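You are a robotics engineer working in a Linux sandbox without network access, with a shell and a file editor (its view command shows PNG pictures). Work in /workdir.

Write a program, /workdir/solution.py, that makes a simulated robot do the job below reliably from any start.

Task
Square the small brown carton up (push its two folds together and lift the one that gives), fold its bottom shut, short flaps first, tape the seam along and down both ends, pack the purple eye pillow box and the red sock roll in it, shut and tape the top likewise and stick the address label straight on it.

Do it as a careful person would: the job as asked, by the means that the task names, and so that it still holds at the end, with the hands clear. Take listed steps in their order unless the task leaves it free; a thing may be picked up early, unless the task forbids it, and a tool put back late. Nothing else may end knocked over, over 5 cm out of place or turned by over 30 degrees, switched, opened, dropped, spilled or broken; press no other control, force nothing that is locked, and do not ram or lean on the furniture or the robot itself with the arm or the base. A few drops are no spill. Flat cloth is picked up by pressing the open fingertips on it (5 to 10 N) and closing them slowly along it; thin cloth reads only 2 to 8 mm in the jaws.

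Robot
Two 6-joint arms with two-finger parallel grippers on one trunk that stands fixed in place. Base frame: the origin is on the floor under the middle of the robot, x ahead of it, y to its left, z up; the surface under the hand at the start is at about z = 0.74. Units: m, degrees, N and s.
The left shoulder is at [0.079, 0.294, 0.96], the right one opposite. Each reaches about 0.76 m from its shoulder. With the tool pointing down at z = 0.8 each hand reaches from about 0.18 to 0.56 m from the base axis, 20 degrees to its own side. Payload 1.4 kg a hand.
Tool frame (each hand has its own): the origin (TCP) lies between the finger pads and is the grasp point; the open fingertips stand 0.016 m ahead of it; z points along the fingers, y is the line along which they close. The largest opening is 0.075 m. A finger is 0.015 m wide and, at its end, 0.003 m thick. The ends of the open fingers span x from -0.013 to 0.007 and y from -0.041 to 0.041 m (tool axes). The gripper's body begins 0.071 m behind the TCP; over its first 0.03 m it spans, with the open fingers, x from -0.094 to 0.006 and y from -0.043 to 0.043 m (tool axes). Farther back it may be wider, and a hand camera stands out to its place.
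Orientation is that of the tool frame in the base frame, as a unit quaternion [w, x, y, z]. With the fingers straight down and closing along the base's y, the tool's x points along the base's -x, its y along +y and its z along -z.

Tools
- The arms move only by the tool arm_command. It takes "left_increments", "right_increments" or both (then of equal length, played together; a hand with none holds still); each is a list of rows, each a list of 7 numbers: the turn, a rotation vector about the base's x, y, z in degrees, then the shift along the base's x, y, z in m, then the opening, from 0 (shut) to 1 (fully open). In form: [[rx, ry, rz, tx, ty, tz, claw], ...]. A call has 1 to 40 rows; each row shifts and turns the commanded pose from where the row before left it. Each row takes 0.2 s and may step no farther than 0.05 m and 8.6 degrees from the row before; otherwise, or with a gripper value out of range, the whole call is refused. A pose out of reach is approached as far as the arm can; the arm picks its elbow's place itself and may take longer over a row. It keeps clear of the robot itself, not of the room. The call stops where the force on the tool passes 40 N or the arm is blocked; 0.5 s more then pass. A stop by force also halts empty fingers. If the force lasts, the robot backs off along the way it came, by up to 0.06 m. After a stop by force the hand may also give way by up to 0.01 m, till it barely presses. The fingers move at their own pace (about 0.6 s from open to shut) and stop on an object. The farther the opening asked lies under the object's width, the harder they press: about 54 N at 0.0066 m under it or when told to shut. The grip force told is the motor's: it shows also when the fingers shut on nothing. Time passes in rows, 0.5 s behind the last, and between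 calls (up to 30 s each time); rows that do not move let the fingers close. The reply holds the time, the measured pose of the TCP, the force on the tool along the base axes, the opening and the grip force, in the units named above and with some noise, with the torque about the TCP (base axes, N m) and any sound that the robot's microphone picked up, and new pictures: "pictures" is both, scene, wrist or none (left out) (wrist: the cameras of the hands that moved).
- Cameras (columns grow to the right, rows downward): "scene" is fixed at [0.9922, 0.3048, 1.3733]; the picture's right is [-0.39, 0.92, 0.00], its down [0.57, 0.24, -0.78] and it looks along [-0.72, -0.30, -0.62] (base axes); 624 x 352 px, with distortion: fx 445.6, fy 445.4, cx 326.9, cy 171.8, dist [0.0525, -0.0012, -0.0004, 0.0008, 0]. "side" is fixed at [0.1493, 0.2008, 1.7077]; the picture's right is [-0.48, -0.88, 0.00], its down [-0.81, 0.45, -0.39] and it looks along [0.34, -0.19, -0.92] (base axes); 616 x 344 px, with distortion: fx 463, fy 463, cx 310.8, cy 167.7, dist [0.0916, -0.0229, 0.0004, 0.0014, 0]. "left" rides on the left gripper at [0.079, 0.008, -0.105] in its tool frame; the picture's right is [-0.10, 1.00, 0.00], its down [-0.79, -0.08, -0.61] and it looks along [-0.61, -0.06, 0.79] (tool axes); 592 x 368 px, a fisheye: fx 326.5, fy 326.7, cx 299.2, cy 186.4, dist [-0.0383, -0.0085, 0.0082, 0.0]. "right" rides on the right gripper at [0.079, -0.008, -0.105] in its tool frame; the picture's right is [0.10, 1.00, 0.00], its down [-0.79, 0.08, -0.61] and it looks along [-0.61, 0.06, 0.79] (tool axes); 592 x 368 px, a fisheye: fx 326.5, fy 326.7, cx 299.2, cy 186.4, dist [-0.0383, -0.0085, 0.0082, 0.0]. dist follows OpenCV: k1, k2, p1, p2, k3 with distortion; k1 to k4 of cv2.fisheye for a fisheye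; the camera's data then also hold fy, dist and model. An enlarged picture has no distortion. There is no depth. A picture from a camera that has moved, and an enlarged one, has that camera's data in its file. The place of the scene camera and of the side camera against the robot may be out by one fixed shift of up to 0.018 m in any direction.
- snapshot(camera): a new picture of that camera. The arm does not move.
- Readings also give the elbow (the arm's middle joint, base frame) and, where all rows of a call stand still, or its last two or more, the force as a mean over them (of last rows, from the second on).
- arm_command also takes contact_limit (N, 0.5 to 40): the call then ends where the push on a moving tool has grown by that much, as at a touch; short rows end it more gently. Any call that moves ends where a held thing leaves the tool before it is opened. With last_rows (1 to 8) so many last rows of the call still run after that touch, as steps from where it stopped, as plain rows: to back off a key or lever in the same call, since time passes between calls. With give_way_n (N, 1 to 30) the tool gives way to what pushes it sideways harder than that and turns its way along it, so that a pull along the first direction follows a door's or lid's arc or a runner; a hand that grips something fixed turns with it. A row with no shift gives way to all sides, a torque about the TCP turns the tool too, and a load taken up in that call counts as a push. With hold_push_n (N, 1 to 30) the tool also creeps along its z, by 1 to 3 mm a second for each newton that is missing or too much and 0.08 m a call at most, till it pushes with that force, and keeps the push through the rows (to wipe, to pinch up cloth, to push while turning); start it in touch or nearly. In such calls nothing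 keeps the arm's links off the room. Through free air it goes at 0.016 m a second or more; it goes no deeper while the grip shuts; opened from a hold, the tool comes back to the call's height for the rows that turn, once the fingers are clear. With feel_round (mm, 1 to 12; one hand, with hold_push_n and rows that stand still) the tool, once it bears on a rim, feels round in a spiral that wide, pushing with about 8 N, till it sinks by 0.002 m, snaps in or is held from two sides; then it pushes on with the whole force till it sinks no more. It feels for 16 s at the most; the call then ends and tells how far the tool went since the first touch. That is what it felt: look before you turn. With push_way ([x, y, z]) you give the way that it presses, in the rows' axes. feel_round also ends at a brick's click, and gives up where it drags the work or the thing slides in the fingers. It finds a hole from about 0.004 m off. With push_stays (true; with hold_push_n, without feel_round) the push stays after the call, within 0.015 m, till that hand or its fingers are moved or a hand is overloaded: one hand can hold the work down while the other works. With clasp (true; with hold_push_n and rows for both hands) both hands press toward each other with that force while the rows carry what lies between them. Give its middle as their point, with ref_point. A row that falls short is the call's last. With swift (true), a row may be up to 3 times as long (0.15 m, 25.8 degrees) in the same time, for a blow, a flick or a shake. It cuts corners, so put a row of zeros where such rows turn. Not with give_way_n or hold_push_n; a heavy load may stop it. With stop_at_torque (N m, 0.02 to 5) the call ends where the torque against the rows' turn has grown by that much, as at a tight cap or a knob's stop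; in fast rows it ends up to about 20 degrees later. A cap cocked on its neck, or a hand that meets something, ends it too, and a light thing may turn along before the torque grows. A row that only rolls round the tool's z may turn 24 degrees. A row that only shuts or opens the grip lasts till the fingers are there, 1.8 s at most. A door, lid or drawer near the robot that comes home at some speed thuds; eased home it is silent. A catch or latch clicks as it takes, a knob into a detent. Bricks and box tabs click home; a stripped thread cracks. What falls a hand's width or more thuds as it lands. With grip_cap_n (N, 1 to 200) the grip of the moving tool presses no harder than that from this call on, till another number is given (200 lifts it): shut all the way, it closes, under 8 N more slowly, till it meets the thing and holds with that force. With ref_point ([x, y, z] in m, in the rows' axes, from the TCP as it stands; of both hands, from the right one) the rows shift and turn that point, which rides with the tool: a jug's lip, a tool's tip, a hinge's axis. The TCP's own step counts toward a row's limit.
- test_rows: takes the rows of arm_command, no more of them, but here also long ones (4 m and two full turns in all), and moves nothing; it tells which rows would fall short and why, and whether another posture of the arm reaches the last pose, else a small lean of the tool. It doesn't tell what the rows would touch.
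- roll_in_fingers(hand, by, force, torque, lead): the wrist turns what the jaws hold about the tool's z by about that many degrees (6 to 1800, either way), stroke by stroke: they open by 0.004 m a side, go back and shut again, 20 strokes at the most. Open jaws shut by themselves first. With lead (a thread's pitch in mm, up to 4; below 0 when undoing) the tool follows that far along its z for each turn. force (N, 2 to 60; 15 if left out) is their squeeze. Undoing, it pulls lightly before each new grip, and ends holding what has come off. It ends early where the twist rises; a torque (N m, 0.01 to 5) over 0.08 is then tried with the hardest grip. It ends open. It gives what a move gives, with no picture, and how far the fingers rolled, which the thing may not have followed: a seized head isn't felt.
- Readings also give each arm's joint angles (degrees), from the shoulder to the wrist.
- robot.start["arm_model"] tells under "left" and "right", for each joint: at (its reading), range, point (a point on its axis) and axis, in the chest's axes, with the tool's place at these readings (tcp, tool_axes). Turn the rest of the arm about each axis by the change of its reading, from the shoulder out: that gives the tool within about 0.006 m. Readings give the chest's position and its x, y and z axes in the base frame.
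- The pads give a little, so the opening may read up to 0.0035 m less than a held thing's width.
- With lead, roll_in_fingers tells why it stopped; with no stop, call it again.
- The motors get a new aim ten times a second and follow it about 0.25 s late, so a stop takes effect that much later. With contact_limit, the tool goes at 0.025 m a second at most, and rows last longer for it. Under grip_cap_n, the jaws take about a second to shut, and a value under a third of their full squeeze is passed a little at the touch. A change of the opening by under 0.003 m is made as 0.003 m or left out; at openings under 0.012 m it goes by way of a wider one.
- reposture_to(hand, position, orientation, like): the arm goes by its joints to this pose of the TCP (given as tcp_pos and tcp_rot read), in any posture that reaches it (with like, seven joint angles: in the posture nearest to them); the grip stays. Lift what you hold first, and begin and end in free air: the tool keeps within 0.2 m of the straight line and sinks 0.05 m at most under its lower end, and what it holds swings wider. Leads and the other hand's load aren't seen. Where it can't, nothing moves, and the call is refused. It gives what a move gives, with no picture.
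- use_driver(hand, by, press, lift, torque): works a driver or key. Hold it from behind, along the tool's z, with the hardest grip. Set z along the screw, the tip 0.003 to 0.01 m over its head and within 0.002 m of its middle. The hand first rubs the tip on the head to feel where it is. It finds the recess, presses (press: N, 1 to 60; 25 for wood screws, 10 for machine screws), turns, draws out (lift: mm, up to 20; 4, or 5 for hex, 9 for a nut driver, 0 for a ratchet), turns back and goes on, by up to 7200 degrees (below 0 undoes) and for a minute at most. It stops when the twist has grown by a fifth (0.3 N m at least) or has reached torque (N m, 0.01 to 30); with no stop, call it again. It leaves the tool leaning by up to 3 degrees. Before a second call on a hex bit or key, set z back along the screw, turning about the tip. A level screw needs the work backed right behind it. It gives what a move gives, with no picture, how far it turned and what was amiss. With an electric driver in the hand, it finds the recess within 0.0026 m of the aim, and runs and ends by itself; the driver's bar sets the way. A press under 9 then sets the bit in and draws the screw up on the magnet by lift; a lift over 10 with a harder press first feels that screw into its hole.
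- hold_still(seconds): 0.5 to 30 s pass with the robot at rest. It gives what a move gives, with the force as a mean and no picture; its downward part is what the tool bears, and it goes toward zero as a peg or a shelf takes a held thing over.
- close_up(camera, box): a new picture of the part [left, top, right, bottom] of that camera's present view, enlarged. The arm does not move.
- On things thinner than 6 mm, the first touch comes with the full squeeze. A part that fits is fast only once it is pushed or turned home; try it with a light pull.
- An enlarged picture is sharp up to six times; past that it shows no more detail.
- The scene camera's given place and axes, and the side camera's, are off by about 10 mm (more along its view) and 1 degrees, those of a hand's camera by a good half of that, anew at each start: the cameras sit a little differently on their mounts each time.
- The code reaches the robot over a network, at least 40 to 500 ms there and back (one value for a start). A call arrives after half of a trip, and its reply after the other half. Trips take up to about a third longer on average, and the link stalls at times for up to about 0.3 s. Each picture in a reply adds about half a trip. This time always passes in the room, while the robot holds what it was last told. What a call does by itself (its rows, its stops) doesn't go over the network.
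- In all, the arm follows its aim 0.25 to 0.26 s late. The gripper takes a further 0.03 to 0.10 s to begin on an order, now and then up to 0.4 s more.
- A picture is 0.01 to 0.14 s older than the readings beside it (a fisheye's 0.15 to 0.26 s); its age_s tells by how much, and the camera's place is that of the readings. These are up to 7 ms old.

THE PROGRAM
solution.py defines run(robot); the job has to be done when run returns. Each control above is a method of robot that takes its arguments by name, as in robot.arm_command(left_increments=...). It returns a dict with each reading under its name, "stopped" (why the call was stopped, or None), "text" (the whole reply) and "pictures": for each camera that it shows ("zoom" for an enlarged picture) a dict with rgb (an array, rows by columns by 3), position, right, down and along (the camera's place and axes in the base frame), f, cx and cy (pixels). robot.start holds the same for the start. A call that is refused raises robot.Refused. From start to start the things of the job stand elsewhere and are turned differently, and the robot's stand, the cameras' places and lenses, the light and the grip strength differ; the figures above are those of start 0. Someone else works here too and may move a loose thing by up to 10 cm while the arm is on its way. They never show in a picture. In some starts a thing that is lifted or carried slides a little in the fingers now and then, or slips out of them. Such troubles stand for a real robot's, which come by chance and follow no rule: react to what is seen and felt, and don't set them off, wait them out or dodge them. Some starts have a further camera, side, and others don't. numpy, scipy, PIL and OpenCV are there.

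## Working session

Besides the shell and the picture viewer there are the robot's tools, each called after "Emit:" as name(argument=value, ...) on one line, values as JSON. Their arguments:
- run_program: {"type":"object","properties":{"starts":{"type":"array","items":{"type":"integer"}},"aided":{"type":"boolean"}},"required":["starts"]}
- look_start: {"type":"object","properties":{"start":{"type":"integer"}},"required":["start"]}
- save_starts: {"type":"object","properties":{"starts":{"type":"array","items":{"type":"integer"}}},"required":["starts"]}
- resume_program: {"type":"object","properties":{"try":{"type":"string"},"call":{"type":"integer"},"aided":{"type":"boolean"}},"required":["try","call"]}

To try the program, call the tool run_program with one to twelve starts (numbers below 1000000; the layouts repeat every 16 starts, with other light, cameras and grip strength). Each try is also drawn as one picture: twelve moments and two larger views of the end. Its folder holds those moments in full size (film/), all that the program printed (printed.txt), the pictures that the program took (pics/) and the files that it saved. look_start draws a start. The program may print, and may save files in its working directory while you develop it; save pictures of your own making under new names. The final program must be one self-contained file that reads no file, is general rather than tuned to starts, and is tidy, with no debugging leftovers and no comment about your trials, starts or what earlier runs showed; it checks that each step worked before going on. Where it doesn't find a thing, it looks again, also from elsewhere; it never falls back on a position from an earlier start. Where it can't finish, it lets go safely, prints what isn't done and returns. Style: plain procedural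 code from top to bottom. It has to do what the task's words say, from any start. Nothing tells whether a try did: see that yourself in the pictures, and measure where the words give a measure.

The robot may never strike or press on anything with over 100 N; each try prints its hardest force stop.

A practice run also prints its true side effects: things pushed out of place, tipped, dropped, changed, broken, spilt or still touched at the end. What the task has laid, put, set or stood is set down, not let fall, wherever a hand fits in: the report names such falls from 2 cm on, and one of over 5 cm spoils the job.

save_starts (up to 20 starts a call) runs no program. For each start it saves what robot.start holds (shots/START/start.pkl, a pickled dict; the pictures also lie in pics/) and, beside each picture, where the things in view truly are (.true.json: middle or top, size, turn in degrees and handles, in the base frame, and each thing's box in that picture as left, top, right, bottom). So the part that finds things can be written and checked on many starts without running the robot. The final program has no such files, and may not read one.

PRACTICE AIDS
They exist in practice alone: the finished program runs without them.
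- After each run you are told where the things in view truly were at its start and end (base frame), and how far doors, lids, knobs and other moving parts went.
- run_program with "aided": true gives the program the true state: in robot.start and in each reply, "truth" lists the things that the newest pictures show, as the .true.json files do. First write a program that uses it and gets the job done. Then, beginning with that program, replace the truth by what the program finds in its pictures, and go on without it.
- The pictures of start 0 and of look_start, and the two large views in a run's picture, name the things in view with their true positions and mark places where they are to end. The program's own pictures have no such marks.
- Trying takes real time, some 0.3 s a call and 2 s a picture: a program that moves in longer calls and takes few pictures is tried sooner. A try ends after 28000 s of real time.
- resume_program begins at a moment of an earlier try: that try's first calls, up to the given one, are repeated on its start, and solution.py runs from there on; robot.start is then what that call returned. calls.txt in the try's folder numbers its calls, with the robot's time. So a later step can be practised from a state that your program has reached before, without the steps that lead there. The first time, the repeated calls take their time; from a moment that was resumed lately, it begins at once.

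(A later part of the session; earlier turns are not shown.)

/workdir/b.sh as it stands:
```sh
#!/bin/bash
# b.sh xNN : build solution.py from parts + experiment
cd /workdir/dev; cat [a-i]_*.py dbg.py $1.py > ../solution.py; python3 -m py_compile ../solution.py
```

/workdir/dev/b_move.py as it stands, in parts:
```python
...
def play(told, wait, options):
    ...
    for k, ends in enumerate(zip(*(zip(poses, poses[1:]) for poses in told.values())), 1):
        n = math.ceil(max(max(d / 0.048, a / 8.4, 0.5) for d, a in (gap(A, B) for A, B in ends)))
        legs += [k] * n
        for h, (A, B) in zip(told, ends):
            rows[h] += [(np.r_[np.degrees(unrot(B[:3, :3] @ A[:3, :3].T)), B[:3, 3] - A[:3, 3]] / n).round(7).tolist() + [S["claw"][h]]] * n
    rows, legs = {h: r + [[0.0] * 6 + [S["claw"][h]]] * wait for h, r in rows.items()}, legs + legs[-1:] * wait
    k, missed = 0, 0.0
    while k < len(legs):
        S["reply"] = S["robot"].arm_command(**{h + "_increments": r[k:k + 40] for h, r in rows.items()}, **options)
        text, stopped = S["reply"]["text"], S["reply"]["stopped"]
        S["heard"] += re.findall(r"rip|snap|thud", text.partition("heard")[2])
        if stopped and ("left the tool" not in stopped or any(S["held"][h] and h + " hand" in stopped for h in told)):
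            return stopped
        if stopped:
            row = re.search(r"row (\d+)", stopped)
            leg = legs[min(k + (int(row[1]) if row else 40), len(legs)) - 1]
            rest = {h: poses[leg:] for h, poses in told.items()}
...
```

View /workdir/runs/124_start172/film.png

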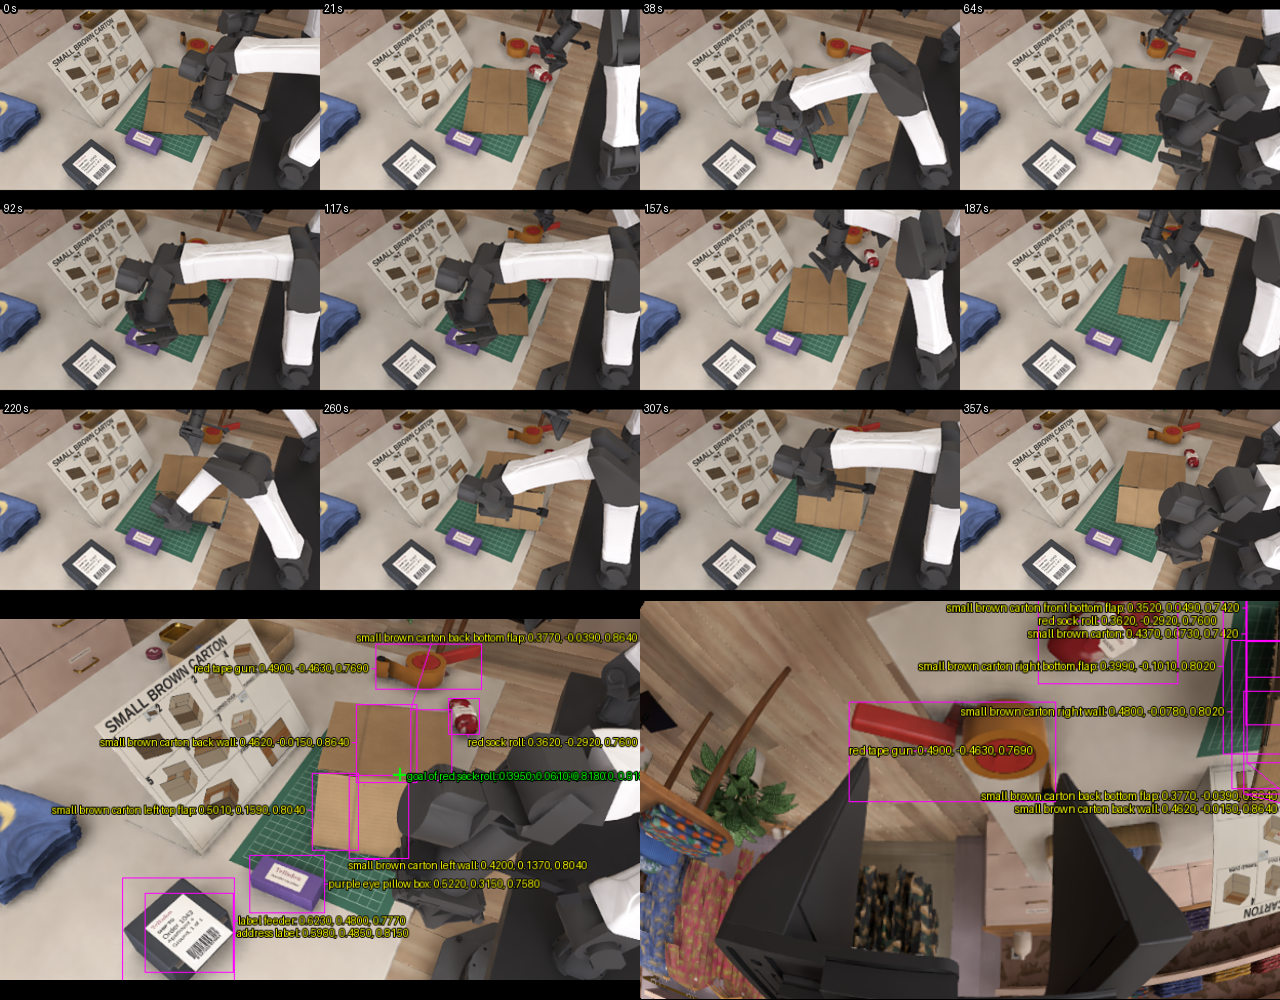

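```bash
cd /workdir; cat dev/f_carton.py
```

```text
# ---------------------------------------------------------------- handling the carton

def note_carton(T=None, skew=None, flaps=None):
    carton = S.setdefault("carton", {})
    carton.update({k: v for k, v in dict(T=T, skew=skew, flaps=flaps).items() if v is not None})
    S["things"]["carton"] = carton_slabs(carton["T"], carton["skew"], carton["flaps"])


def stands():
    return abs(S["carton"]["T"][2, 2]) > 0.5


def tip(hand):
    return apply(tool(hand), TIP)


def wall_way(T, hand, lean):
    """For a hand at its side of the lying carton: its poses with the fingertip on a circle round the lower fold there."""
    s, across, ahead = SIGN[hand], T[:3, 0], T[:3, 2]
    hinge = apply(T, (s * LENGTH / 2, 0, -0.005)) * (1, 1, 0) + (TABLE + 0.002) * EZ
    points = [(0, 0.166, 0.01), (45, 0.138), (90, 0.138), (135, 0.138)] if lean == 1 else [(0, 0.012, 0.01)]
    ways = []
    for forward in (0, 0.15, 0.3, 0.45, 0.6, 0.8):
        def way(angle, radius, rise=0.0, R=aim(-s * across * lean - EZ + ahead * forward, -ahead)):
            return at_tip(R, hinge + radius * (s * across * math.cos(math.radians(angle)) + EZ * math.sin(math.radians(angle))) + rise * EZ)
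        ways.append((min(0.7, ease(hand, [way(*p) for p in points], ("carton", "table", "arm", "box", "sock", "gun"))) - forward / 10, way))
    return max(ways, key=lambda w: w[0])


def bend_walls(most, rest):
    """Pushes the carton's two outer folds together and lifts the one that gives, till the short walls lean over by most.

    One hand stands on the table behind the lower fold; the other has the upper fold between its fingertips.
    """
    T, skew = S["carton"]["T"], S["carton"]["skew"]
    hand, angle = ("right", skew) if skew < 90 else ("left", 180 - skew)
    stop, inward, flat = OTHER[hand], -SIGN[hand] * T[:3, 0], skew < 10
    way = wall_way(T, hand, 1)[1]
    aims = {stop: wall_way(T, stop, 0.7)[1](0, 0.011, 0.01), hand: way(0, 0.164, 0.012) if flat else backed(way(angle, 0.151), 0.022)}
    travel(stop, shifted(aims[stop], 0.08 * EZ + 0.015 * inward), 0.0)
    travel(hand, shifted(aims[hand], 0.05 * EZ - 0.015 * inward), 0.09 if flat else 0.25)
    move(aims)
    settle(aims)
    push(stop, -5 * EZ)
    push(hand, -2 * EZ * flat)
    move({stop: shifted(aims[stop], -0.013 * EZ), hand: shifted(aims[hand], -0.013 * EZ) if flat else way(angle, 0.146)}, step=0.005)
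    aims = {h: shifted(A, (tool(h) - A)[2, 3] * EZ) for h, A in aims.items()}

    def squeeze(force, target, step):
        push(stop, -5 * EZ - force * inward)
        push(hand, force * inward)
        move({stop: aims[stop], hand: target}, step=step, wait=1)

    if flat:
        for far, rise, force in ((0, 0.001, 0), (0.025, 0.001, 0), (0.028, 0.002, 5), (0.03, 0.02, 9), (0.035, 0.045, 12), (0.045, 0.06, 14)):
            squeeze(force, shifted(aims[hand], far * inward + rise * EZ), 0.005)
    else:
        squeeze(3, shifted(way(angle, 0.146), 0.012 * inward), 0.005)
    T = shifted(T, inward * ((tip(stop) - T[:3, 3]) @ inward - LENGTH / 2 - 0.003))
    way = wall_way(T, hand, 1)[1]
    for a in np.linspace(45 if flat else angle + 8, 98, 5):
        squeeze(np.interp(a, (30, 60, 100), (12, 6, 2)), way(a, 0.138), 0.008)
    push(stop)
    push(hand, -2.5 * EZ * (not flat))
    move({stop: [shifted(aims[stop], out * inward + up * EZ) for out, up in ((0.01, 0.04), (0.09, 0.17))], hand: S["goal"][hand]})
    move({hand: [way(a, 0.138) for a in np.linspace(98, most, round((most - 98) / 6) + 2)]}, step=0.01, wait=36)
    folds(most)  # dev
    move({hand: [way(a, 0.14) for a in np.linspace(most, rest, 8)]}, step=0.012)
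    push(hand)
    move({hand: [way(rest - a, 0.152, 0.008) for a in (4, 14, 24)]}, step=0.012)
    move({hand: shifted(S["goal"][hand], 0.03 * EZ - 0.04 * inward)})
    note_carton(T, 70 if flat else 90)


def square_up():
    """Opens the flat carton, and bends its walls on, or back, till they rest square; notes how far the card springs back."""
    most, spring = 104, 42
    for k in range(7):
        onward = S["carton"]["skew"] < 90
        bend_walls(most, most - spring)
        see_carton()
        skew = S["carton"]["skew"]
        if skew > 10:
            spring = most - (skew if onward else 180 - skew)
            S["spring"] = max(S.get("spring", 0), spring)
            most = float(np.clip(90 + spring, 100, 138))
        if 87 - k / 2 < skew < 98:
            return
    raise Trouble("the carton does not stay square")


def flap_grip(flap, side, slant, roll):
    """The tool's pose, in the carton's frame, with this open flap between the jaws."""
    z = turn(EY, slant) @ -EZ
    return flap[0] @ pose(aim(z, roll * np.cross(EY, z)), (side, 0, 0.008))


def heading(R):
    """How far the carton's length is turned from across the robot."""
    return math.degrees(math.atan2(-R[0, 0] * np.sign(R[1, 0]), abs(R[1, 0])))


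def carton_corners(T):
    return np.vstack([box_corners(slab) for slab in carton_slabs(T, 90, S["carton"]["flaps"])])


def tilted(T, degrees):
    """The resting carton tipped over its far edge, or, below 0, over its near one."""
    ahead = turn(EZ, heading(T)) @ EX
    edge = T[:3, 3] * (1, 1, 0) + TABLE * EZ + ahead * np.sign(degrees) * ((carton_corners(T) - T[:3, 3]) @ ahead * np.sign(degrees)).max()
    return pose(np.eye(3), edge) @ pose(turn(np.cross(EZ, ahead), degrees), (0, 0, 0)) @ pose(np.eye(3), -edge) @ T


def through_air(A, B):
    """The carton's poses from A to B, lifted clear of the table in between."""
    n = max(2, math.ceil(gap(A, B)[1] / 15))
    way = []
    for t in np.linspace(0, 1, n + 1):
        level = between(turn_about(A, -heading(A)), turn_about(B, -heading(B)), t)
        T = turn_about(level, heading(A) + t * (heading(B) - heading(A)))
        way.append(shifted(resting(T[:3, :3], *T[:2, 3]), 0.035 * EZ))
    return [A] + way + [B]


def turn_about(T, yaw):
    return pose(turn(EZ, yaw) @ T[:3, :3], T[:3, 3])


def plan_stand_up(ends):
    """The hand and its poses that best stand the lying carton up by its upper flap, at one of the ends."""
    A, things, claws = S["carton"]["T"], dict(S["things"]), dict(S["claw"])
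    k = 4 * int(A[0, 2] < 0) + 2 * int(A[2, 1] > 0)
    S["things"]["carton"] = [slab for n, slab in enumerate(things["carton"]) if n != 4 + k]
    S["claw"].update(left=1.0, right=1.0)
    square = turn(EY, 90) @ turn_about(A, -heading(A))[:3, :3].round()
    best = (-1, None, None, None, None)
    for pitch in (18, 26, 34):
        arc = [tilted(A, a) for a in np.linspace(0.01, pitch, 4)]
        ways = []
        for (yaw, x, y), worth in ends:
            B = resting(turn(EZ, yaw) @ square, x, y)
            way = through_air(arc[-1], B)
            if min(carton_room(T) for T in arc[2:] + way + [B]) > 0.01:
                ways.append((way, B, worth))
        for hand, slant, roll, side in itertools.product(SIGN, range(-60, 61, 15), (1, -1), (-0.035, 0, 0.035)):
            K = flap_grip(carton_slabs(np.eye(4), 90, np.zeros(8))[4 + k], side, slant, roll)
            held, rim = arc[-1] @ K, apply(K, (0, 0, -0.03 / math.cos(math.radians(slant))))
            up = held[:3, 1] * np.sign(held[2, 1])
            hook = [shifted(held, apply(T, rim) - apply(arc[-1], rim) + up * rise) for T, rise in zip(arc, (0.015, 0.03, 0.03, 0.03))]
            hook = [backed(hook[0], 0.075)] + hook
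            start = ease(hand, hook[:2], ("arm",)) - pitch / 300
            for way, B, worth in ways:
                if start + worth > best[0] and joints(hand, B @ K)[1] > 6:
                    poses = [T @ K for T in way]
                    rating = min(start, ease(hand, hook[2:] + poses + [backed(B @ K, 0.06)], ("carton", "arm"))) + worth
                    if rating > best[0]: S["how"] = slant, roll, side, pitch  # dev
                    best = max(best, (rating, hand, hook, poses, B), key=lambda b: b[0])
    S["things"], S["claw"] = things, claws
    return best


def lay_ready(ends):
    """Slides the lying carton to where a hand can best stand it up."""
    A, foot, rated = S["carton"]["T"], footing(), []
    for place in itertools.product(S["places"]["packing"][0] + vec(-0.02, 0.015), (-0.02, 0.03), (0, 15)):
        note_carton(on_table(*place) @ inv(foot) @ A)
        rated.append((plan_stand_up(ends)[0], place))
    note_carton(A)
    print("lay ready", max(rated))  # dev
    bring(*max(rated)[1], near=0.02, straight=5)


def stand_up(x, y, yaw):
    """Stands the lying carton up by its upper flap, with that end on top, at about this place."""
    ends = [((yaw, x, y), 0), ((yaw + 2, x, y + 0.025), -0.15)]
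    for _ in range(3):
        plan = plan_stand_up(ends)
        if plan[0] < -0.1:
            lay_ready(ends)
            plan = plan_stand_up(ends)
        A, (rating, hand, hook, poses, B) = S["carton"]["T"], plan
        print("stand up", round(rating, 2), hand, S.get("how"), B is not None and B[:3, 3])  # dev
        if rating < -0.3:
            raise Trouble("no hand can stand the carton up")
        travel(OTHER[hand], rest_pose(OTHER[hand]))
        travel(hand, hook[0], 1.0, exact=True)
        move({hand: hook[1]}, step=0.01)
        move({hand: hook[2:]}, step=0.01)
        move({hand: poses[0]}, {hand: 0.0}, step=0.01, wait=2)
        move({hand: poses[1:]}, step=0.012, wait=1)
        move({}, {hand: 0.6}, wait=2)
        move({hand: backed(poses[-1], 0.07)})
        note_carton(B)
        see_carton(*(shifted(turn_about(T, heading(P) - heading(T)), (P - T)[:3, 3] * (1, 1, 0)) for T in (B, A) for P in (B, A)))
        if stands():
            return
    raise Trouble("the carton does not stand up")


def carton_room(T):
    """How far the carton, at this pose, keeps from the other things."""
    points = np.vstack([box_corners(slab) for slab in carton_slabs(T, 90, S["carton"]["flaps"])])
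    return room(np.c_[points, np.zeros(len(points))], [s for name, thing in S["things"].items() if name != "carton" for s in thing])


def resting(R, x, y):
    """The carton's pose on the table at x, y, turned so."""
    corners = np.vstack([box_corners(slab) for slab in carton_slabs(pose(R, (0, 0, 0)), 90, S["carton"]["flaps"])])
    return pose(R, (x, y, TABLE - corners[:, 2].min()))


def middle():
    return np.mean([slab[0][:3, 3] for slab in S["things"]["carton"][:4]], 0)


def on_table(x, y, yaw):
    return pose(turn(EZ, yaw), (x, y, TABLE))


def footing():
    """The level frame under the middle of the carton, with y along its length."""
    return on_table(*middle()[:2], heading(S["carton"]["T"]))


def places_between(A, B):
    return [between(A, B, t) for t in np.linspace(0, 1, math.ceil(max(gap(A, B)[0] / 0.025, gap(A, B)[1] / 8, 1)) + 1)]


def slide_way(hand, places, flat):
    """A fingertip's poses as the carton goes through these places, with one clear of it before and after; the hand may turn meanwhile."""
    s = SIGN[hand]

    def finger(place, how, off=0.0):
        lean, forward, roll = how
        z = vec(forward, -s * lean, -1)
        if flat:
            return place @ at_tip(turn(z, roll) @ aim(z, -EX), (0, s * 0.11, 0.011 + off), vec(0, 0, 0.016))
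        spot = (0, s * (LENGTH / 2 + BOARD + off), middle()[2] - TABLE + HEIGHT / 2 - 0.03)
        return place @ at_tip(turn(z, roll) @ aim(z, -s * EY), spot, vec(0.006 * math.cos(math.radians(roll)) - 0.001, 0, 0.015))

    def rate(poses):
        return min(ease(hand, poses), 0.7)

    hows = itertools.product((0, 0.2) if flat else (0.25, 0.45, 0.7, 1.0, 1.4), (-0.3, 0, 0.3, 0.6), range(-180, 180, 20))
    hows = np.array([how for how in hows if flat or abs(how[2]) <= 60 or shell_room(finger(places[0], how), 0, S["things"]["carton"]) > 0.001])
    first, last = (np.array([rate([finger(P, how, off) for off in (0, 0.018)]) for how in hows]) for P in (places[0], places[-1]))
    change = (hows - hows[:, None] + 180) % 360 - 180
    worth = hows[:, 0] / 20 - np.abs(hows[:, 1:]) @ (1 / 20, 1 / 1500)
    worth = worth[:, None] + worth - np.abs(change) @ (0.3, 0.2, 1 / 300)
    best = (-0.3, None)
    for k in np.argsort(-(np.minimum.outer(first, last) + worth), axis=None)[:25]:
        i, j = divmod(k, len(hows))
        way = [finger(P, hows[i] + t * change[i, j]) for P, t in zip(places, np.linspace(0, 1, len(places)))]
        way = [finger(places[0], hows[i], 0.018)] + way + [finger(places[-1], hows[j], 0.018)]
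        rating = rate(way[::2] + way[-1:])
        best = max(best, (rating + (worth[i, j] + 0.2) * (rating > -0.3), way), key=lambda b: b[0])
    if best[0] < 0.4: print("  slide", hand, round(best[0], 2))  # dev
    return best[1]


def slide(x, y, yaw):
    """Slides the carton to this place: if it is flat with the fingertips on it, else with a clasp on its short walls.

    It goes the last part of the way along its length, which lines it up between the fingers.
    """
    flat, taped, A, B = S["carton"]["skew"] < 25, S["carton"]["flaps"][0] > 89, footing(), on_table(x, y, yaw)
    corner = shifted(B, math.copysign(0.03 * (not flat), (A - B)[:3, 3] @ B[:3, 1]) * B[:3, 1])
    places = places_between(A, corner) + places_between(corner, B)[1:]
    claws, S["claw"] = S["claw"], dict(left=0.0, right=0.0)
    ways, S["claw"] = {hand: slide_way(hand, places, flat) for hand in SIGN}, claws
    if None in ways.values():
        raise Trouble("the hands cannot slide the carton")
    move({}, dict(left=0.0, right=0.0))
    for hand, way in ways.items():
        hovers = [raised(hand, shifted(way[0], out * SIGN[hand] * A[:3, 1]), 0.04) for out in (0, 0.012, 0.024)]
        travel(hand, hovers[0] if flat else max(hovers, key=lambda T: ease(hand, [T], ()) + clearance(hand, joints(hand, T)[0])))
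    move({hand: way[0] for hand, way in ways.items()})
    settle({hand: way[0] for hand, way in ways.items()})
    move({hand: way[1] for hand, way in ways.items()}, step=0.008)
    for k, T in enumerate(places + places[-1:]):
        for hand, s in SIGN.items():
            push(hand, -(7.5 if taped else 4.5) * (EZ if flat else s * T[:3, 1]))
        mend(SIGN, 0.7 * (k > 0))
        move({hand: way[min(k, len(places) - 1) + 1] for hand, way in ways.items()}, step=0.01)
    for hand in SIGN:
        push(hand)
    move({hand: way[-2:] for hand, way in ways.items()}, step=0.008)
    move({hand: raised(hand, way[-1], 0.04) for hand, way in ways.items()})
    note_carton(places[-1] @ inv(places[0]) @ S["carton"]["T"])


def lift_over(x, y, yaw):
    """Takes the standing carton by an open long flap and sets it down at this place."""
    A, foot, things, best = S["carton"]["T"], footing(), dict(S["things"]), (-0.3, None, None)
    way = [P @ inv(foot) @ A for P in places_between(foot, on_table(x, y, yaw))]
    way = [A] + [shifted(T, 0.02 * EZ) for T in way] + way[-1:]
    withdraw()
    for k in flap_pair(False).values():
        S["things"]["carton"] = [slab for n, slab in enumerate(things["carton"]) if n != 4 + k]
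        for hand, slant, roll in itertools.product(SIGN, range(-45, 46, 15), (1, -1)):
            K = flap_grip(carton_slabs(np.eye(4), S["carton"]["skew"], S["carton"]["flaps"])[4 + k], 0, slant, roll)
            poses = [backed(A @ K, 0.065)] + [T @ K for T in way] + [backed(way[-1] @ K, 0.065)]
            rating = min(ease(hand, poses[:1]), ease(hand, poses[1:], ("carton", "arm")), 0.7) - abs(slant) / 300
            best = max(best, (rating, hand, poses), key=lambda b: b[0])
    S["things"], (rating, hand, poses) = things, best
    print("  lift over", round(rating, 2), hand)  # dev
    if hand is None:
        return slide(x, y, yaw)
    travel(hand, poses[0], 0.6, exact=True)
    move({hand: poses[1]}, step=0.01)
    move({}, {hand: 0.0}, wait=3, grip_cap_n=200)
    move({hand: poses[2:-1]}, step=0.01, wait=1)
    move({}, {hand: 0.6}, wait=2)
    move({hand: poses[-1]})
    note_carton(way[-1])


def bring(x, y, yaw, near=0.012, straight=2.5, suits=lambda: False):
    """Moves the carton till it is seen at this place, or at one that suits as well; a clasp would skew it while both ends are open."""
    for _ in range(3):
        far, turned = gap(footing(), on_table(x, y, yaw))
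        if far < near and turned < straight or suits():
            return
        before = S["carton"]["T"]
        (lift_over if before[2, 2] < -0.5 and S["carton"]["flaps"][[0, 2]].max() < 20 else slide)(x, y, yaw)
        see_carton(S["carton"]["T"], before)


def plan_roll(A, back):
    """The carton's poses as it rolls over its far edge and slides back, and both hands' poses on its short walls."""
    ahead, across = turn(EZ, heading(A)) @ EX, turn(EZ, heading(A)) @ EY
    tilts = np.linspace(0.01, 90, 10)
    way = [shifted(tilted(A, a), -ahead * back * np.interp(a, (0, 40, 70, 90), (0, 0.65, 0.65, 1))) for a in tilts]
    worst, plan = min(carton_room(T) for T in way[3:]) / 0.02, {}
    for hand, s in SIGN.items():
        spot = apply(inv(A), A[:3, 3] + s * across * (LENGTH / 2 + BOARD) - 0.05 * ahead + (HEIGHT / 2 - 0.025) * EZ)
        options = []
        for lean, dip, roll in itertools.product((8, 12, 16, 20, 24), (0, 20, 40, 60), range(-120, 1, 20)):
            side = turn(across, dip) @ ahead
            z = side * math.sin(math.radians(lean)) - s * across * math.cos(math.radians(lean))
            poses = [at_tip(turn(s * -z, a - 45 + roll) @ aim(z, -side), apply(T, spot), vec(0, 0, 0.016)) for a, T in zip(tilts, way)]
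            clear = [shifted(T, 0.025 * s * across) for T in (poses[0], poses[-1])]
            rating = ease(hand, [clear[0], *poses[::3], clear[1]], ("carton", "arm"))
            options.append((min(rating, 0.3 + rating / 10) - lean / 60 + 0.3 - abs(roll) / 1500, [clear[0], *poses, clear[1]]))
        rating, plan[hand] = max(options, key=lambda o: o[0])
        worst = min(worst, rating)
    return worst, way, plan


def roll_over():
    """Clasps the standing carton by its short walls and lays it down away from the robot."""
    S["claw"].update(left=0.0, right=0.0)
    rating, way, plan = max((plan_roll(S["carton"]["T"], back) for back in (0.16, 0.14, 0.18)), key=lambda p: p[0])
    print("roll", round(rating, 2), way[-1][:3, 3])  # dev
    if rating < -0.3:
        raise Trouble("the hands cannot roll the carton over")
    across = turn(EZ, heading(way[0])) @ EY
    for hand, poses in plan.items():
        travel(hand, poses[0], 0.0)
    settle({hand: poses[0] for hand, poses in plan.items()})
    move({hand: poses[1] for hand, poses in plan.items()}, step=0.006)
    for hand, s in SIGN.items():
        push(hand, -6 * s * across)
    move({hand: poses[1] for hand, poses in plan.items()}, wait=2)
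    for k in range(2, len(way) + 1):
        move({hand: shifted(poses[k], 0.005 * EZ * (k < len(way))) for hand, poses in plan.items()}, step=0.012)
    for hand in SIGN:
        push(hand)
    move({hand: poses[-2:] for hand, poses in plan.items()}, step=0.008)
    note_carton(way[-1])
    see_carton(way[-1], way[0])
    if stands():
        raise Trouble("the carton has not rolled over")


def turn_over():
    """Turns the carton from standing on its open flaps to standing on its taped bottom."""
    if S["carton"]["T"][2, 2] < -0.5:
        bring(*S["places"]["rolling"], near=0.02, straight=5)
        roll_over()
    if S["carton"]["T"][2, 2] < 0.5:
        stand_up(*S["places"]["packing"])
```

```bash
cd /workdir; cat dev/b_move.py; cat dev/x50.py; cat r.sh; sed -n '120,195p' runs/124_start172/calls.txt | tr '\n' ';' | sed 's/arm_command/a/g'
```

```text
# ---------------------------------------------------------------- motion
# Poses are true ones in the base frame; S["errors"] turns them into what each arm reads.

S = {}
OTHER = {"left": "right", "right": "left"}
TIP = vec(0, 0, 0.013)
STIFFNESS = vec(80, 80, 80, 10, 10, 10)
STICK = vec(0.2, 0.47, 0.38, 0.45, 0.35, 0.35)
MOST_LEAD = vec(6, 6, 6, 14, 14, 10)
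TRUNK = [(pose(np.eye(3), (0.02, 0, 0.845)), vec(0.14, 0.42, 0.03)), (pose(np.eye(3), (-0.02, 0, 1.1)), vec(0.04, 0.04, 0.4))]


class Trouble(Exception):
    pass


def begin(robot):
    S.clear()
    S.update(robot=robot, reply=robot.start, claw={h: 1.0 for h in SIGN}, load={h: None for h in SIGN}, held={h: None for h in SIGN},
             errors={h: np.zeros(18) for h in SIGN}, things={}, items={}, heard=[], astray=set(), looking=set(), brown={},
             goal={}, told={}, lead={}, drag={}, push={}, weight={h: (TIP, np.zeros(3)) for h in SIGN})
    take_stock(SIGN)


def stand(hand, errors):
    shoulder = pose(np.eye(3), (0.06, 0.3 * SIGN[hand], 0.96))
    return shoulder @ pose(rot(np.radians(errors[6:9])), errors[9:12] / 1000) @ inv(shoulder)


def true_links(hand, q, errors=None):
    errors = S["errors"][hand] if errors is None else errors
    return stand(hand, errors) @ np.array(links(hand, q + errors[:6]))


def joints(hand, T):
    """The joint readings at which the tool truly is at T, and their margin to the limits."""
    errors = S["errors"][hand]
    q = joints_for(hand, inv(stand(hand, errors)) @ T)
    return q[0] - errors[:6], min(q[1] + 8, np.min(q[0] - errors[:6] - LOW), np.min(HIGH - q[0] + errors[:6]))


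def tool(hand):
    return true_links(hand, joints_for(hand, read_pose(S["reply"], hand))[0])[-1]


def at_tip(R, p, point=TIP):
    return pose(R, np.asarray(p, float) - R @ point)


def shifted(T, d):
    return pose(T[:3, :3], T[:3, 3] + np.asarray(d, float))


def backed(T, d):
    return shifted(T, -d * T[:3, 2])


def raised(hand, T, rise):
    """The pose with the fingertips higher by rise, pitched as little as the arm's reach asks."""
    across = np.cross(EZ, T[:3, 3] - (0.06, 0.3 * SIGN[hand], 0))
    ways = [at_tip(turn(across, pitch) @ T[:3, :3], apply(T, TIP) + rise * EZ) for pitch in (0, -3, 3, -6, 6, -10, 10, -15, 15)]
    return max(ways, key=lambda W: min(joints(hand, W)[1], 6))


def between(A, B, t):
    R = rot(unrot(B[:3, :3] @ A[:3, :3].T) * t) @ A[:3, :3]
    return pose(R, A[:3, 3] + t * (B[:3, 3] - A[:3, 3]))


def gap(A, B):
    return np.linalg.norm(B[:3, 3] - A[:3, 3]), math.degrees(np.linalg.norm(unrot(B[:3, :3] @ A[:3, :3].T)))


def levers(hand, q, point):
    """For each joint, the degrees that it gives to a force at a point of the tool and to a torque."""
    frames = np.array(links(hand, q))
    axes = frames[range(6), :3, (2, 1, 1, 1, 2, 0)] * vec(-SIGN[hand], 1, 1, 1, SIGN[hand], -SIGN[hand])[:, None]
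    return np.degrees(np.c_[np.cross(axes, apply(frames[6], point) - frames[:6, :3, 3]), axes] / STIFFNESS[:, None])


def strain(hand, q):
    """How far the joints' aims must run ahead for the hand to bear its load and give its push."""
    return sum((levers(hand, q, point)[:, :3] @ force for point, force in (S["weight"][hand], S["push"][hand]) if force.any()), np.zeros(6))


def mend(hands, gain=1.0):
    """Lets the joints' aims run ahead by what the soft joints trail, leaving a push as strong as it is."""
    for h in hands:
        (point, force), goal, now = S["push"][h], S["goal"][h], tool(h)
        way = force / max(np.linalg.norm(force), 1e-9)
        trail = joints(h, shifted(goal, way * ((apply(now, point) - apply(goal, point)) @ way)))[0] - joints(h, now)[0]
        S["lead"][h] = np.clip(S["lead"][h] + gain * trail, -MOST_LEAD, MOST_LEAD)


def anchor(hand):
    """Takes the place where the hand has come to rest as its goal; its aim stays."""
    S["lead"][hand] = S["lead"][hand] + joints(hand, S["goal"][hand])[0] - joints(hand, tool(hand))[0]
    S["goal"][hand] = tool(hand)


def push(hand, force=(0, 0, 0), point=TIP):
    S["push"][hand] = (point, np.array(force, float))


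def relax(hands):
    for hand in hands:
        S["lead"][hand] = np.zeros(6)
        push(hand)


def move(paths, claw=None, step=0.02, wait=0, **options):
    """Leads the hands through their lists of poses together."""
    paths = {h: (list(p) if isinstance(p, list) else [p]) for h, p in paths.items()}
    for h, c in (claw or {}).items():
        S["claw"][h] = float(np.clip(c, 0, 1))
        paths.setdefault(h, [S["goal"][h]])
    S["looking"] -= set(paths)
    track = {h: [S["goal"][h]] for h in paths}
    for k in range(max(len(p) for p in paths.values())):
        legs = {h: (track[h][-1], p[min(k, len(p) - 1)]) for h, p in paths.items()}
        gaps = [gap(*leg) for leg in legs.values()]
        n = max(1, math.ceil(max(max(d / step, a / min(7.5, 300 * step)) for d, a in gaps) - 1e-6))
        for h, leg in legs.items():
            track[h] += [between(*leg, (i + 1) / n) for i in range(n)]
    told = {}
    for h, poses in track.items():
        if joints(h, poses[-1])[1] < min(-2, joints(h, poses[0])[1] - 1):
            raise Trouble(f"the {h} arm does not reach")
        angles = np.array([q + strain(h, q) for q in (joints(h, T)[0] for T in poses)]) + S["lead"][h]
        fading = np.clip(1 - np.arange(len(poses)) / min(len(poses) - 1, 4), 0, 1)
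        angles += fading[:, None] * (joints_for(h, S["told"][h])[0] - STICK * S["drag"][h] - angles[0])
        told[h] = [S["told"][h]]
        for last, q in zip(angles, angles[1:]):
            S["drag"][h] = np.clip(S["drag"][h] + (q - last) / 0.2, -1, 1)
            told[h].append(links(h, np.clip(q + STICK * S["drag"][h], LOW + 1, HIGH - 1))[-1])
    stopped = play(told, wait, options)
    if stopped:
        take_stock(SIGN)
        S["astray"] |= set(SIGN)
        raise Trouble("a move was " + stopped[:100])
    S["goal"].update({h: poses[-1] for h, poses in track.items()})
    S["told"].update({h: poses[-1] for h, poses in told.items()})


def play(told, wait, options):
    """Sends the arms' aims as rows, going on past a row that falls a little short and where only the card slid off a finger.

    Returns why it stopped, or None.
    """
    rows, legs = {h: [] for h in told}, []
    for k, ends in enumerate(zip(*(zip(poses, poses[1:]) for poses in told.values())), 1):
        n = math.ceil(max(max(d / 0.048, a / 8.4, 0.5) for d, a in (gap(A, B) for A, B in ends)))
        legs += [k] * n
        for h, (A, B) in zip(told, ends):
            rows[h] += [(np.r_[np.degrees(unrot(B[:3, :3] @ A[:3, :3].T)), B[:3, 3] - A[:3, 3]] / n).round(7).tolist() + [S["claw"][h]]] * n
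    rows, legs = {h: r + [[0.0] * 6 + [S["claw"][h]]] * wait for h, r in rows.items()}, legs + legs[-1:] * wait
    k, missed = 0, 0.0
    while k < len(legs):
        S["reply"] = S["robot"].arm_command(**{h + "_increments": r[k:k + 40] for h, r in rows.items()}, **options)
        text, stopped = S["reply"]["text"], S["reply"]["stopped"]
        S["heard"] += re.findall(r"rip|snap|thud", text.partition("heard")[2])
        if stopped and ("left the tool" not in stopped or any(S["held"][h] and h + " hand" in stopped for h in told)):
            return stopped
        if stopped:
            row = re.search(r"row (\d+)", stopped)
            leg = legs[min(k + (int(row[1]) if row else 40), len(legs)) - 1]
            rest = {h: poses[leg:] for h, poses in told.items()}
            resting = [S["told"][OTHER[h]] for h in told for _ in rest[h]]
            return play({h: [read_pose(S["reply"], h)] + rest.get(h, resting) for h in SIGN}, wait, options)
        short = re.search(r"out of reach.*?row (\d+).*?short by ([\d.]+) m", text)
        if short:
            S["astray"] |= set(told)
            missed += float(short[2]) + 0.003
            if missed > 0.05:
                return "out of reach"
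        k += int(short[1]) if short else 40
    return None


def realign(hand):
    """In free air, sets the arm's aim anew after rows that fell short."""
    position, orientation = S["told"][hand][:3, 3], np.roll(Rotation.from_matrix(S["told"][hand][:3, :3]).as_quat(), 1)
    try:
        S["reply"] = S["robot"].reposture_to(hand=hand, position=position.tolist(), orientation=orientation.tolist(),
                                             like=list(S["reply"][hand + "_joint angles"]))
        S["astray"].discard(hand)
    except S["robot"].Refused:
        pass


def take_stock(hands):
    relax(hands)
    S["goal"].update({h: tool(h) for h in hands})
    S["drag"].update({h: np.zeros(6) for h in hands})
    S["told"].update({h: read_pose(S["reply"], h) for h in hands})


def settle(targets, tries=3, tolerance=0.002):
    """In free air, takes out what the soft joints leave between the aim and the tool."""
    for _ in range(tries):
        off = {h: T for h, T in targets.items() if max(gap(tool(h), T)[0] / tolerance, gap(tool(h), T)[1] / 1.5) > 1}
        if not off:
            break
        mend(off)
        move(off)


def hand_balls(width):
    """Balls (x, y, z, radius) that cover a hand, in its tool frame."""
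    balls = [(-0.044, 0, -0.12, 0.036), (-0.044, 0, -0.165, 0.042), (0.088, 0, -0.12, 0.018),
             (0.055, 0, -0.124, 0.012), (0.025, 0, -0.127, 0.012), (0, 0, -0.128, 0.012)]
    for s in (-1, 1):
        y = s * width / 2
        balls += [(-0.001, y + s * 0.002, 0.009, 0.006), (-0.005, y + s * 0.003, -0.006, 0.01),
                  (-0.011, y + s * 0.005, -0.025, 0.015), (-0.008, y + s * 0.01, -0.05, 0.016),
                  (-0.036, y + s * 0.01, -0.05, 0.016)]
        balls += [(x, s * max(width / 2 + 0.012, 0.029), -0.08, 0.022) for x in (-0.008, -0.044, -0.08)]
    return np.array(balls)


def arm_balls(hand, q, loaded=True):
    frames = true_links(hand, q)
    balls = hand_balls(0.075 * S["claw"][hand])
    if loaded and S["load"][hand] is not None:
        balls = np.vstack([balls, S["load"][hand]])
    parts = [(frames[6], balls),
             (frames[3], np.array([(0, 0, 0, 0.042), (0.03, 0, 0.04, 0.035), (0.074, 0, 0.045, 0.038)])),
             (frames[2], np.array([(0, 0, 0, 0.05)] + [(x, 0, 0.06, 0.04) for x in (0.02, 0.08, 0.14, 0.2)])),
             (frames[1], np.array([(0, 0, z, 0.045) for z in (0.07, 0.135, 0.2)]))]
    return np.vstack([np.column_stack([apply(T, b[:, :3]), b[:, 3]]) for T, b in parts])


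def arm_at(hand, T):
    return arm_balls(hand, joints(hand, T)[0])


def aim_at(hand, T, force, point=TIP):
    """The arm's balls where its motors aim while it gives a force; it is these that the robot keeps apart."""
    q = joints(hand, T)[0]
    return arm_balls(hand, q + levers(hand, q, point)[:, :3] @ force, loaded=False)


def apart(a, b):
    """The least distance between two sets of balls."""
    return (np.linalg.norm(a[:, None, :3] - b[None, :, :3], axis=2) - a[:, None, 3] - b[None, :, 3]).min()


def room(balls, slabs):
    """The least distance between balls and slabs."""
    T, half = np.array([s[0] for s in slabs]), np.array([s[1] for s in slabs])
    d = np.abs(np.einsum("sbi,sij->sbj", balls[None, :, :3] - T[:, None, :3, 3], T[:, :3, :3])) - half[:, None]
    return (np.linalg.norm(np.maximum(d, 0), axis=2) + np.minimum(d.max(2), 0) - balls[:, 3]).min()


def clearance(hand, q, skip=(), other=None):
    """How far an arm keeps from the table, the things on it, the robot's plate and the other arm."""
    balls = arm_balls(hand, q)
    slabs = list(TRUNK)
    slabs += [s for name, thing in S["things"].items() if name not in skip for s in thing]
    least = room(balls[:-3], slabs)
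    if "table" not in skip:
        least = min(least, (balls[:, 2] - balls[:, 3]).min() - TABLE)
    if "arm" not in skip:
        least = min(least, apart(balls, arm_at(OTHER[hand], S["goal"][OTHER[hand]]) if other is None else other) - 0.02)
    return least


def route(hand, T, skip=(), spare=0.025):
    """Poses that lead the hand by its joints to T, clear of everything; None where there is no way."""
    a, b = joints(hand, S["goal"][hand])[0], joints(hand, T)[0]
    a, b = np.clip(a, LOW + 1.5, HIGH - 1.5), np.clip(b, LOW + 1.5, HIGH - 1.5)
    other = arm_at(OTHER[hand], S["goal"][OTHER[hand]])
    weight = vec(1, 1, 0.9, 0.5, 0.4, 0.25)
    ends = [(q, clearance(hand, q, skip, other) - 0.002) for q in (a, b)]

    def free(q):
        need = min([spare] + [c + 0.0012 * np.linalg.norm((q - e) * weight) for e, c in ends])
        return clearance(hand, q, skip, other) >= need

    def line(p, q):
        n = max(1, math.ceil(np.linalg.norm((q - p) * weight) / 2.5))
        return [p + (q - p) * (k + 1) / n for k in range(n)]

    def open_line(p, q):
        points = line(p, q)
        return all(free(x) for k in (4, 2, 1, 3, 0) for x in points[k::5])

    way = [a, b]
    if not open_line(a, b):
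        chance = np.random.default_rng(0)
        trees = [[(a, None)], [(b, None)]]
        for k in range(1500):
            side = k % 2
            centre = (a, b, (a + b) / 2 - (0, 25, 10, 0, 0, 0))[chance.integers(3)]
            q = np.clip(centre + chance.normal(size=6) * chance.uniform(3, 30) / weight ** 0.7, LOW + 5, HIGH - 5)
            q[2] = max(q[2], 35)
            near = [min(t, key=lambda node: np.linalg.norm((node[0] - q) * weight)) for t in trees]
            if not free(q) or not open_line(near[side][0], q):
                continue
            trees[side].append((q, near[side]))
            if open_line(q, near[1 - side][0]):
                way = [q]
                while near[0]:
                    way, near[0] = [near[0][0]] + way, near[0][1]
                while near[1]:
                    way, near[1] = way + [near[1][0]], near[1][1]
                break
        else:
            return None
        for _ in range(25):
            i, j = sorted(chance.uniform(0, len(way) - 1, 2))
            p, q = (way[int(t)] + (way[int(t) + 1] - way[int(t)]) * (t % 1) for t in (i, j))
            if int(i) != int(j) and open_line(p, q):
                way = way[:int(i) + 1] + [p, q] + way[int(j) + 1:]
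    points = [x for p, q in zip(way, way[1:]) for x in line(p, q)]
    poses, last = [], S["goal"][hand]
    for P, following in zip(*(lambda c: (c, c[1:]))([true_links(hand, q)[-1] for q in points])):
        d, angle = gap(last, following)
        if d > 0.04 or angle > 7.4:
            poses.append(P)
            last = P
    return poses + [T]


def travel(hand, T, claw=None, skip=(), step=0.04, exact=False):
    """Takes the hand to T through free air; the other one, if it has only been looking, makes way."""
    other = OTHER[hand]
    if other in S["looking"] and apart(arm_at(hand, T), arm_at(other, S["goal"][other])) < 0.045:
        S["looking"].clear()
        travel(other, rest_pose(other))
    if claw is not None:
        S["claw"][hand], claw = max(claw, S["claw"][hand]), {hand: claw}
    poses = route(hand, T, skip) or route(hand, T, skip, 0.008)
    if poses is None:
        raise Trouble(f"the {hand} arm finds no clear way")
    relax([hand])
    move({hand: poses}, claw, step)
    if hand in S["astray"]:
        print("  realign", hand, np.round(gap(tool(hand), T), 3))  # dev
        realign(hand)
    elif gap(tool(hand), T)[0] > 0.028 or gap(tool(hand), T)[1] > 8:
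        S["astray"].add(hand)
        raise Trouble(f"the {hand} hand has met something")
    settle({hand: T}, *((3, 0.002) if exact else (1, 0.012)))
TAGS='ready clear stood shut1 tape1 turned box sock shut2 tape2 label back'.split()
RUN=None; LAST='back'; STOP=7; FROM=None
_run,_begin=run,begin
def staged(tag,step):
    def f():
        stage(tag,step)
        if tag in ('tape1','tape2','label','sock'):
            Image.fromarray(np.hstack([v['pic']['rgb'] for v in S['views']]+([S['far']] if 'tape' in tag else []))).save(f'z_{tag}.png')
    return f
def begin(robot):
    if RUN:
        load_state(robot,RUN+'/'+STATE); S['n0']=N0; S['nt']=0; S.setdefault('home',S['items']['gun'])
        if STATE.startswith('trouble'): let_go()
    else: _begin(Seen(robot))
@guarded
def run(robot):
    first=TAGS.index(FROM) if FROM else TAGS.index(dict(long='shut1').get(STATE,STATE))+1 if RUN else 0
    STEPS[:]=[(what,staged(tag,step)) for tag,(what,step) in list(zip(TAGS,STEPS))[first:TAGS.index(LAST)+1]]
    _run(robot)
#!/bin/bash
# r.sh xNN run state : build with RUN/N0 set from the log of that run; prints the call to resume from
cd /workdir; n=$(grep "^== $3 " runs/$2/log.txt | tail -1 | awk '{print $NF}'); ./b.sh $1; echo "RUN='$2'; N0=$n; STATE='$3'" >> solution.py; echo "resume $2 $n"
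120 239.7 s a;121 241.0 s a;122 243.9 s a;123 244.2 s snapshot;124 246.9 s a;125 247.2 s snapshot;126 249.2 s a;127 249.6 s snapshot;128 251.1 s a;129 254.4 s a;130 255.9 s a;131 257.2 s a;132 258.6 s a;133 260.1 s a;134 261.5 s a;135 262.9 s a;136 264.3 s a;137 265.6 s a;138 268.2 s a;139 271.0 s a;140 273.4 s a;141 275.1 s a;142 276.3 s a;143 277.8 s a;144 279.2 s a;145 280.6 s a;146 282.0 s a;147 283.4 s a;148 284.8 s a;149 286.4 s a;150 287.6 s a;151 290.1 s a;152 291.2 s a;153 293.8 s a;154 295.4 s a;155 296.6 s a;156 298.0 s a;157 299.4 s a;158 300.8 s a;159 302.2 s a;160 303.6 s a;161 305.0 s a;162 306.6 s a;163 307.7 s a;164 310.2 s a;165 311.1 s a;166 313.5 s a;167 315.2 s a;168 316.3 s a;169 317.8 s a;170 319.2 s a;171 320.6 s a;172 322.0 s a;173 323.4 s a;174 324.8 s a;175 326.4 s a;176 327.6 s a;177 329.8 s a;178 330.8 s a;179 333.5 s a;180 335.3 s a;181 336.5 s a;182 337.9 s a;183 339.3 s a;184 340.7 s a;185 342.1 s a;186 343.5 s a;187 344.9 s a;188 346.5 s a;189 347.7 s a;190 350.3 s a;191 351.3 s a;192 353.3 s a;193 353.5 s snapshot;194 355.1 s a;195 357.1 s a;
```

```bash
cd /workdir; ./b.sh x50; echo "STOP=9; LAST='stood'" >> solution.py; grep -n "def tell_trouble" -A22 dev/dbg.py; grep -n "def see_carton" -A45 dev/f_bits.py; python3 proof.py 124 156 157 158 159; python3 proof.py 124 160 161 162 163; python3 proof.py 124 173 174 175
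```

```text
219:def tell_trouble(e):
220-    print('RETRY t',round(S['reply']['time']),'call',S['robot'].n+S.get('n0',0),e,[x.name for x in traceback.extract_tb(e.__traceback__)][3:])
221-    S['nt']=S.get('nt',0)+1; save_state('trouble%d'%S['nt']); print('== trouble%d'%S['nt'],S['robot'].n+S.get('n0',0))
222-    if globals().get('STOP') and S['nt']>=STOP: raise KeyError('stop')
223-def trace_fold(st,hands):
224-    if not globals().get('TRACE'): return
225-    F=seam(); A=F[:3,:3]; T0=S['carton']['T']; c=true_carton(); E=gauge()@c['T']; Fn=E@inv(T0)@F
226-    print(st,'C',((Fn-F)[:3,3]@A*1000).round().astype(int),round(heading(E),1),c['flaps'][4*upper_end():][:4].round().astype(int),'' if upper_end() else c['flaps'][4::2].round().astype(int),round(math.degrees(math.asin(Fn[2,1]))),*[f"{h[0]} {(apply(inv(Fn)@tool(h),inner_finger(h))*1000).round().astype(int)} e{((tip(h)-apply(S['goal'][h],TIP))@A*1000).round().astype(int)}" for h in hands])
156 [398, 758] 816
157 [392, 745] 800
158 [418, 771] 828
159 [382, 746] 801
160 [381, 785] 839
161 [437, 791] 849
162 [409, 777] 835
163 [477, 832] 889
173 [374, 747] 801
174 [404, 759] 817
175 [395, 740] 795
```

Emit:
run_program(starts=[172], aided=true)

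```text
start 172: the program ran to its end; ended at 345 s after 171 calls; force stops 0; side effects: none; picture: runs/125_start172/film.png
truly, at the start (base frame, m): small brown carton middle [0.474, 0.125, 0.742], turned -69.0 degrees; purple eye pillow box middle [0.522, 0.315, 0.758], turned 91.0 degrees; small brown carton inside top [0.432, 0.109, 0.818], turned -69.0 degrees; red sock roll middle [0.377, -0.159, 0.76], turned 64.0 degrees; address label middle [0.598, 0.485, 0.815], turned -102.0 degrees; small brown carton back bottom flap middle [0.444, -0.047, 0.751], turned to 0.0 degrees (shut 90.0, open 0.0); small brown carton front bottom flap middle [0.391, 0.094, 0.742], turned to 0.0 degrees (shut 90.0, open 0.0); small brown carton left bottom flap middle [0.382, 0.128, 0.748], turned to 0.0 degrees (shut 90.0, open 0.0); small brown carton left wall middle [0.462, 0.158, 0.748], turned to 2.0 degrees (shut 90.0, open 0.0); small brown carton back wall middle [0.527, -0.015, 0.751], turned to 178.0 degrees (shut 90.0, open 0.0); small brown carton left top flap middle [0.541, 0.188, 0.748], turned to 0.0 degrees (shut 90.0, open 0.0); small brown carton front top flap middle [0.557, 0.156, 0.742], turned to 0.0 degrees (shut 90.0, open 0.0); small brown carton back top flap middle [0.61, 0.016, 0.751], turned to 0.0 degrees (shut 90.0, open 0.0); red tape gun middle [0.503, -0.293, 0.769], turned 1.0 degrees; label feeder middle [0.623, 0.48, 0.777], turned -102.0 degrees
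truly, at the end (base frame, m): small brown carton middle [0.355, -0.135, 0.866], turned -46.0 degrees; purple eye pillow box middle [0.522, 0.315, 0.758], turned 91.0 degrees; small brown carton inside top [0.41, -0.081, 0.911], turned -46.0 degrees; red sock roll middle [0.362, -0.317, 0.76], turned 5.0 degrees; address label middle [0.598, 0.485, 0.815], turned -102.0 degrees; small brown carton front bottom flap middle [0.355, -0.135, 0.955], turned to 0.0 degrees (shut 90.0, open 0.0); small brown carton right bottom flap middle [0.494, -0.168, 0.951], turned to 0.0 degrees (shut 90.0, open 0.0); red tape gun middle [0.489, -0.463, 0.769], turned 48.0 degrees; small brown carton front top flap middle [0.355, -0.134, 0.778], turned to 1.4 degrees (shut 90.0, open 0.0); small brown carton right wall middle [0.494, -0.167, 0.866], turned to 83.2 degrees (shut 90.0, open 0.0); small brown carton right top flap middle [0.494, -0.168, 0.782], turned to 0.0 degrees (shut 90.0, open 0.0); small brown carton left bottom flap middle [0.337, -0.008, 0.951], turned to 0.0 degrees (shut 90.0, open 0.0); small brown carton left wall middle [0.337, -0.008, 0.866], turned to 83.2 degrees (shut 90.0, open 0.0); small brown carton back bottom flap middle [0.476, -0.041, 0.955], turned to 0.4 degrees (shut 90.0, open 0.0); small brown carton back wall middle [0.476, -0.04, 0.866], turned to 96.8 degrees (shut 90.0, open 0.0); small brown carton left top flap middle [0.338, -0.008, 0.782], turned to 1.3 degrees (shut 90.0, open 0.0)
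truly, parts that move: small brown carton back bottom flap turns from 90 (shut) to 0 (open) degrees: 0 at the start, -2.5 to 0.4 on the way, 0.4 at the end; small brown carton front bottom flap turns from 90 (shut) to 0 (open) degrees: 0 at the start, 0 to 0 on the way, 0 at the end; small brown carton left bottom flap turns from 90 (shut) to 0 (open) degrees: 0 at the start, 0 to 0 on the way, 0 at the end; small brown carton left wall turns from 90 (shut) to 0 (open) degrees: 2 at the start, 2 to 135 on the way, 83.2 at the end; small brown carton back wall turns from 90 (shut) to 0 (open) degrees: 178 at the start, 45 to 178 on the way, 96.8 at the end; small brown carton left top flap turns from 90 (shut) to 0 (open) degrees: 0 at the start, 0 to 3.8 on the way, 1.3 at the end; small brown carton front top flap turns from 90 (shut) to 0 (open) degrees: 0 at the start, 0 to 2.1 on the way, 1.4 at the end; small brown carton back top flap turns from 90 (shut) to 0 (open) degrees: 0 at the start, 0 to 0 on the way, 0 at the end
```

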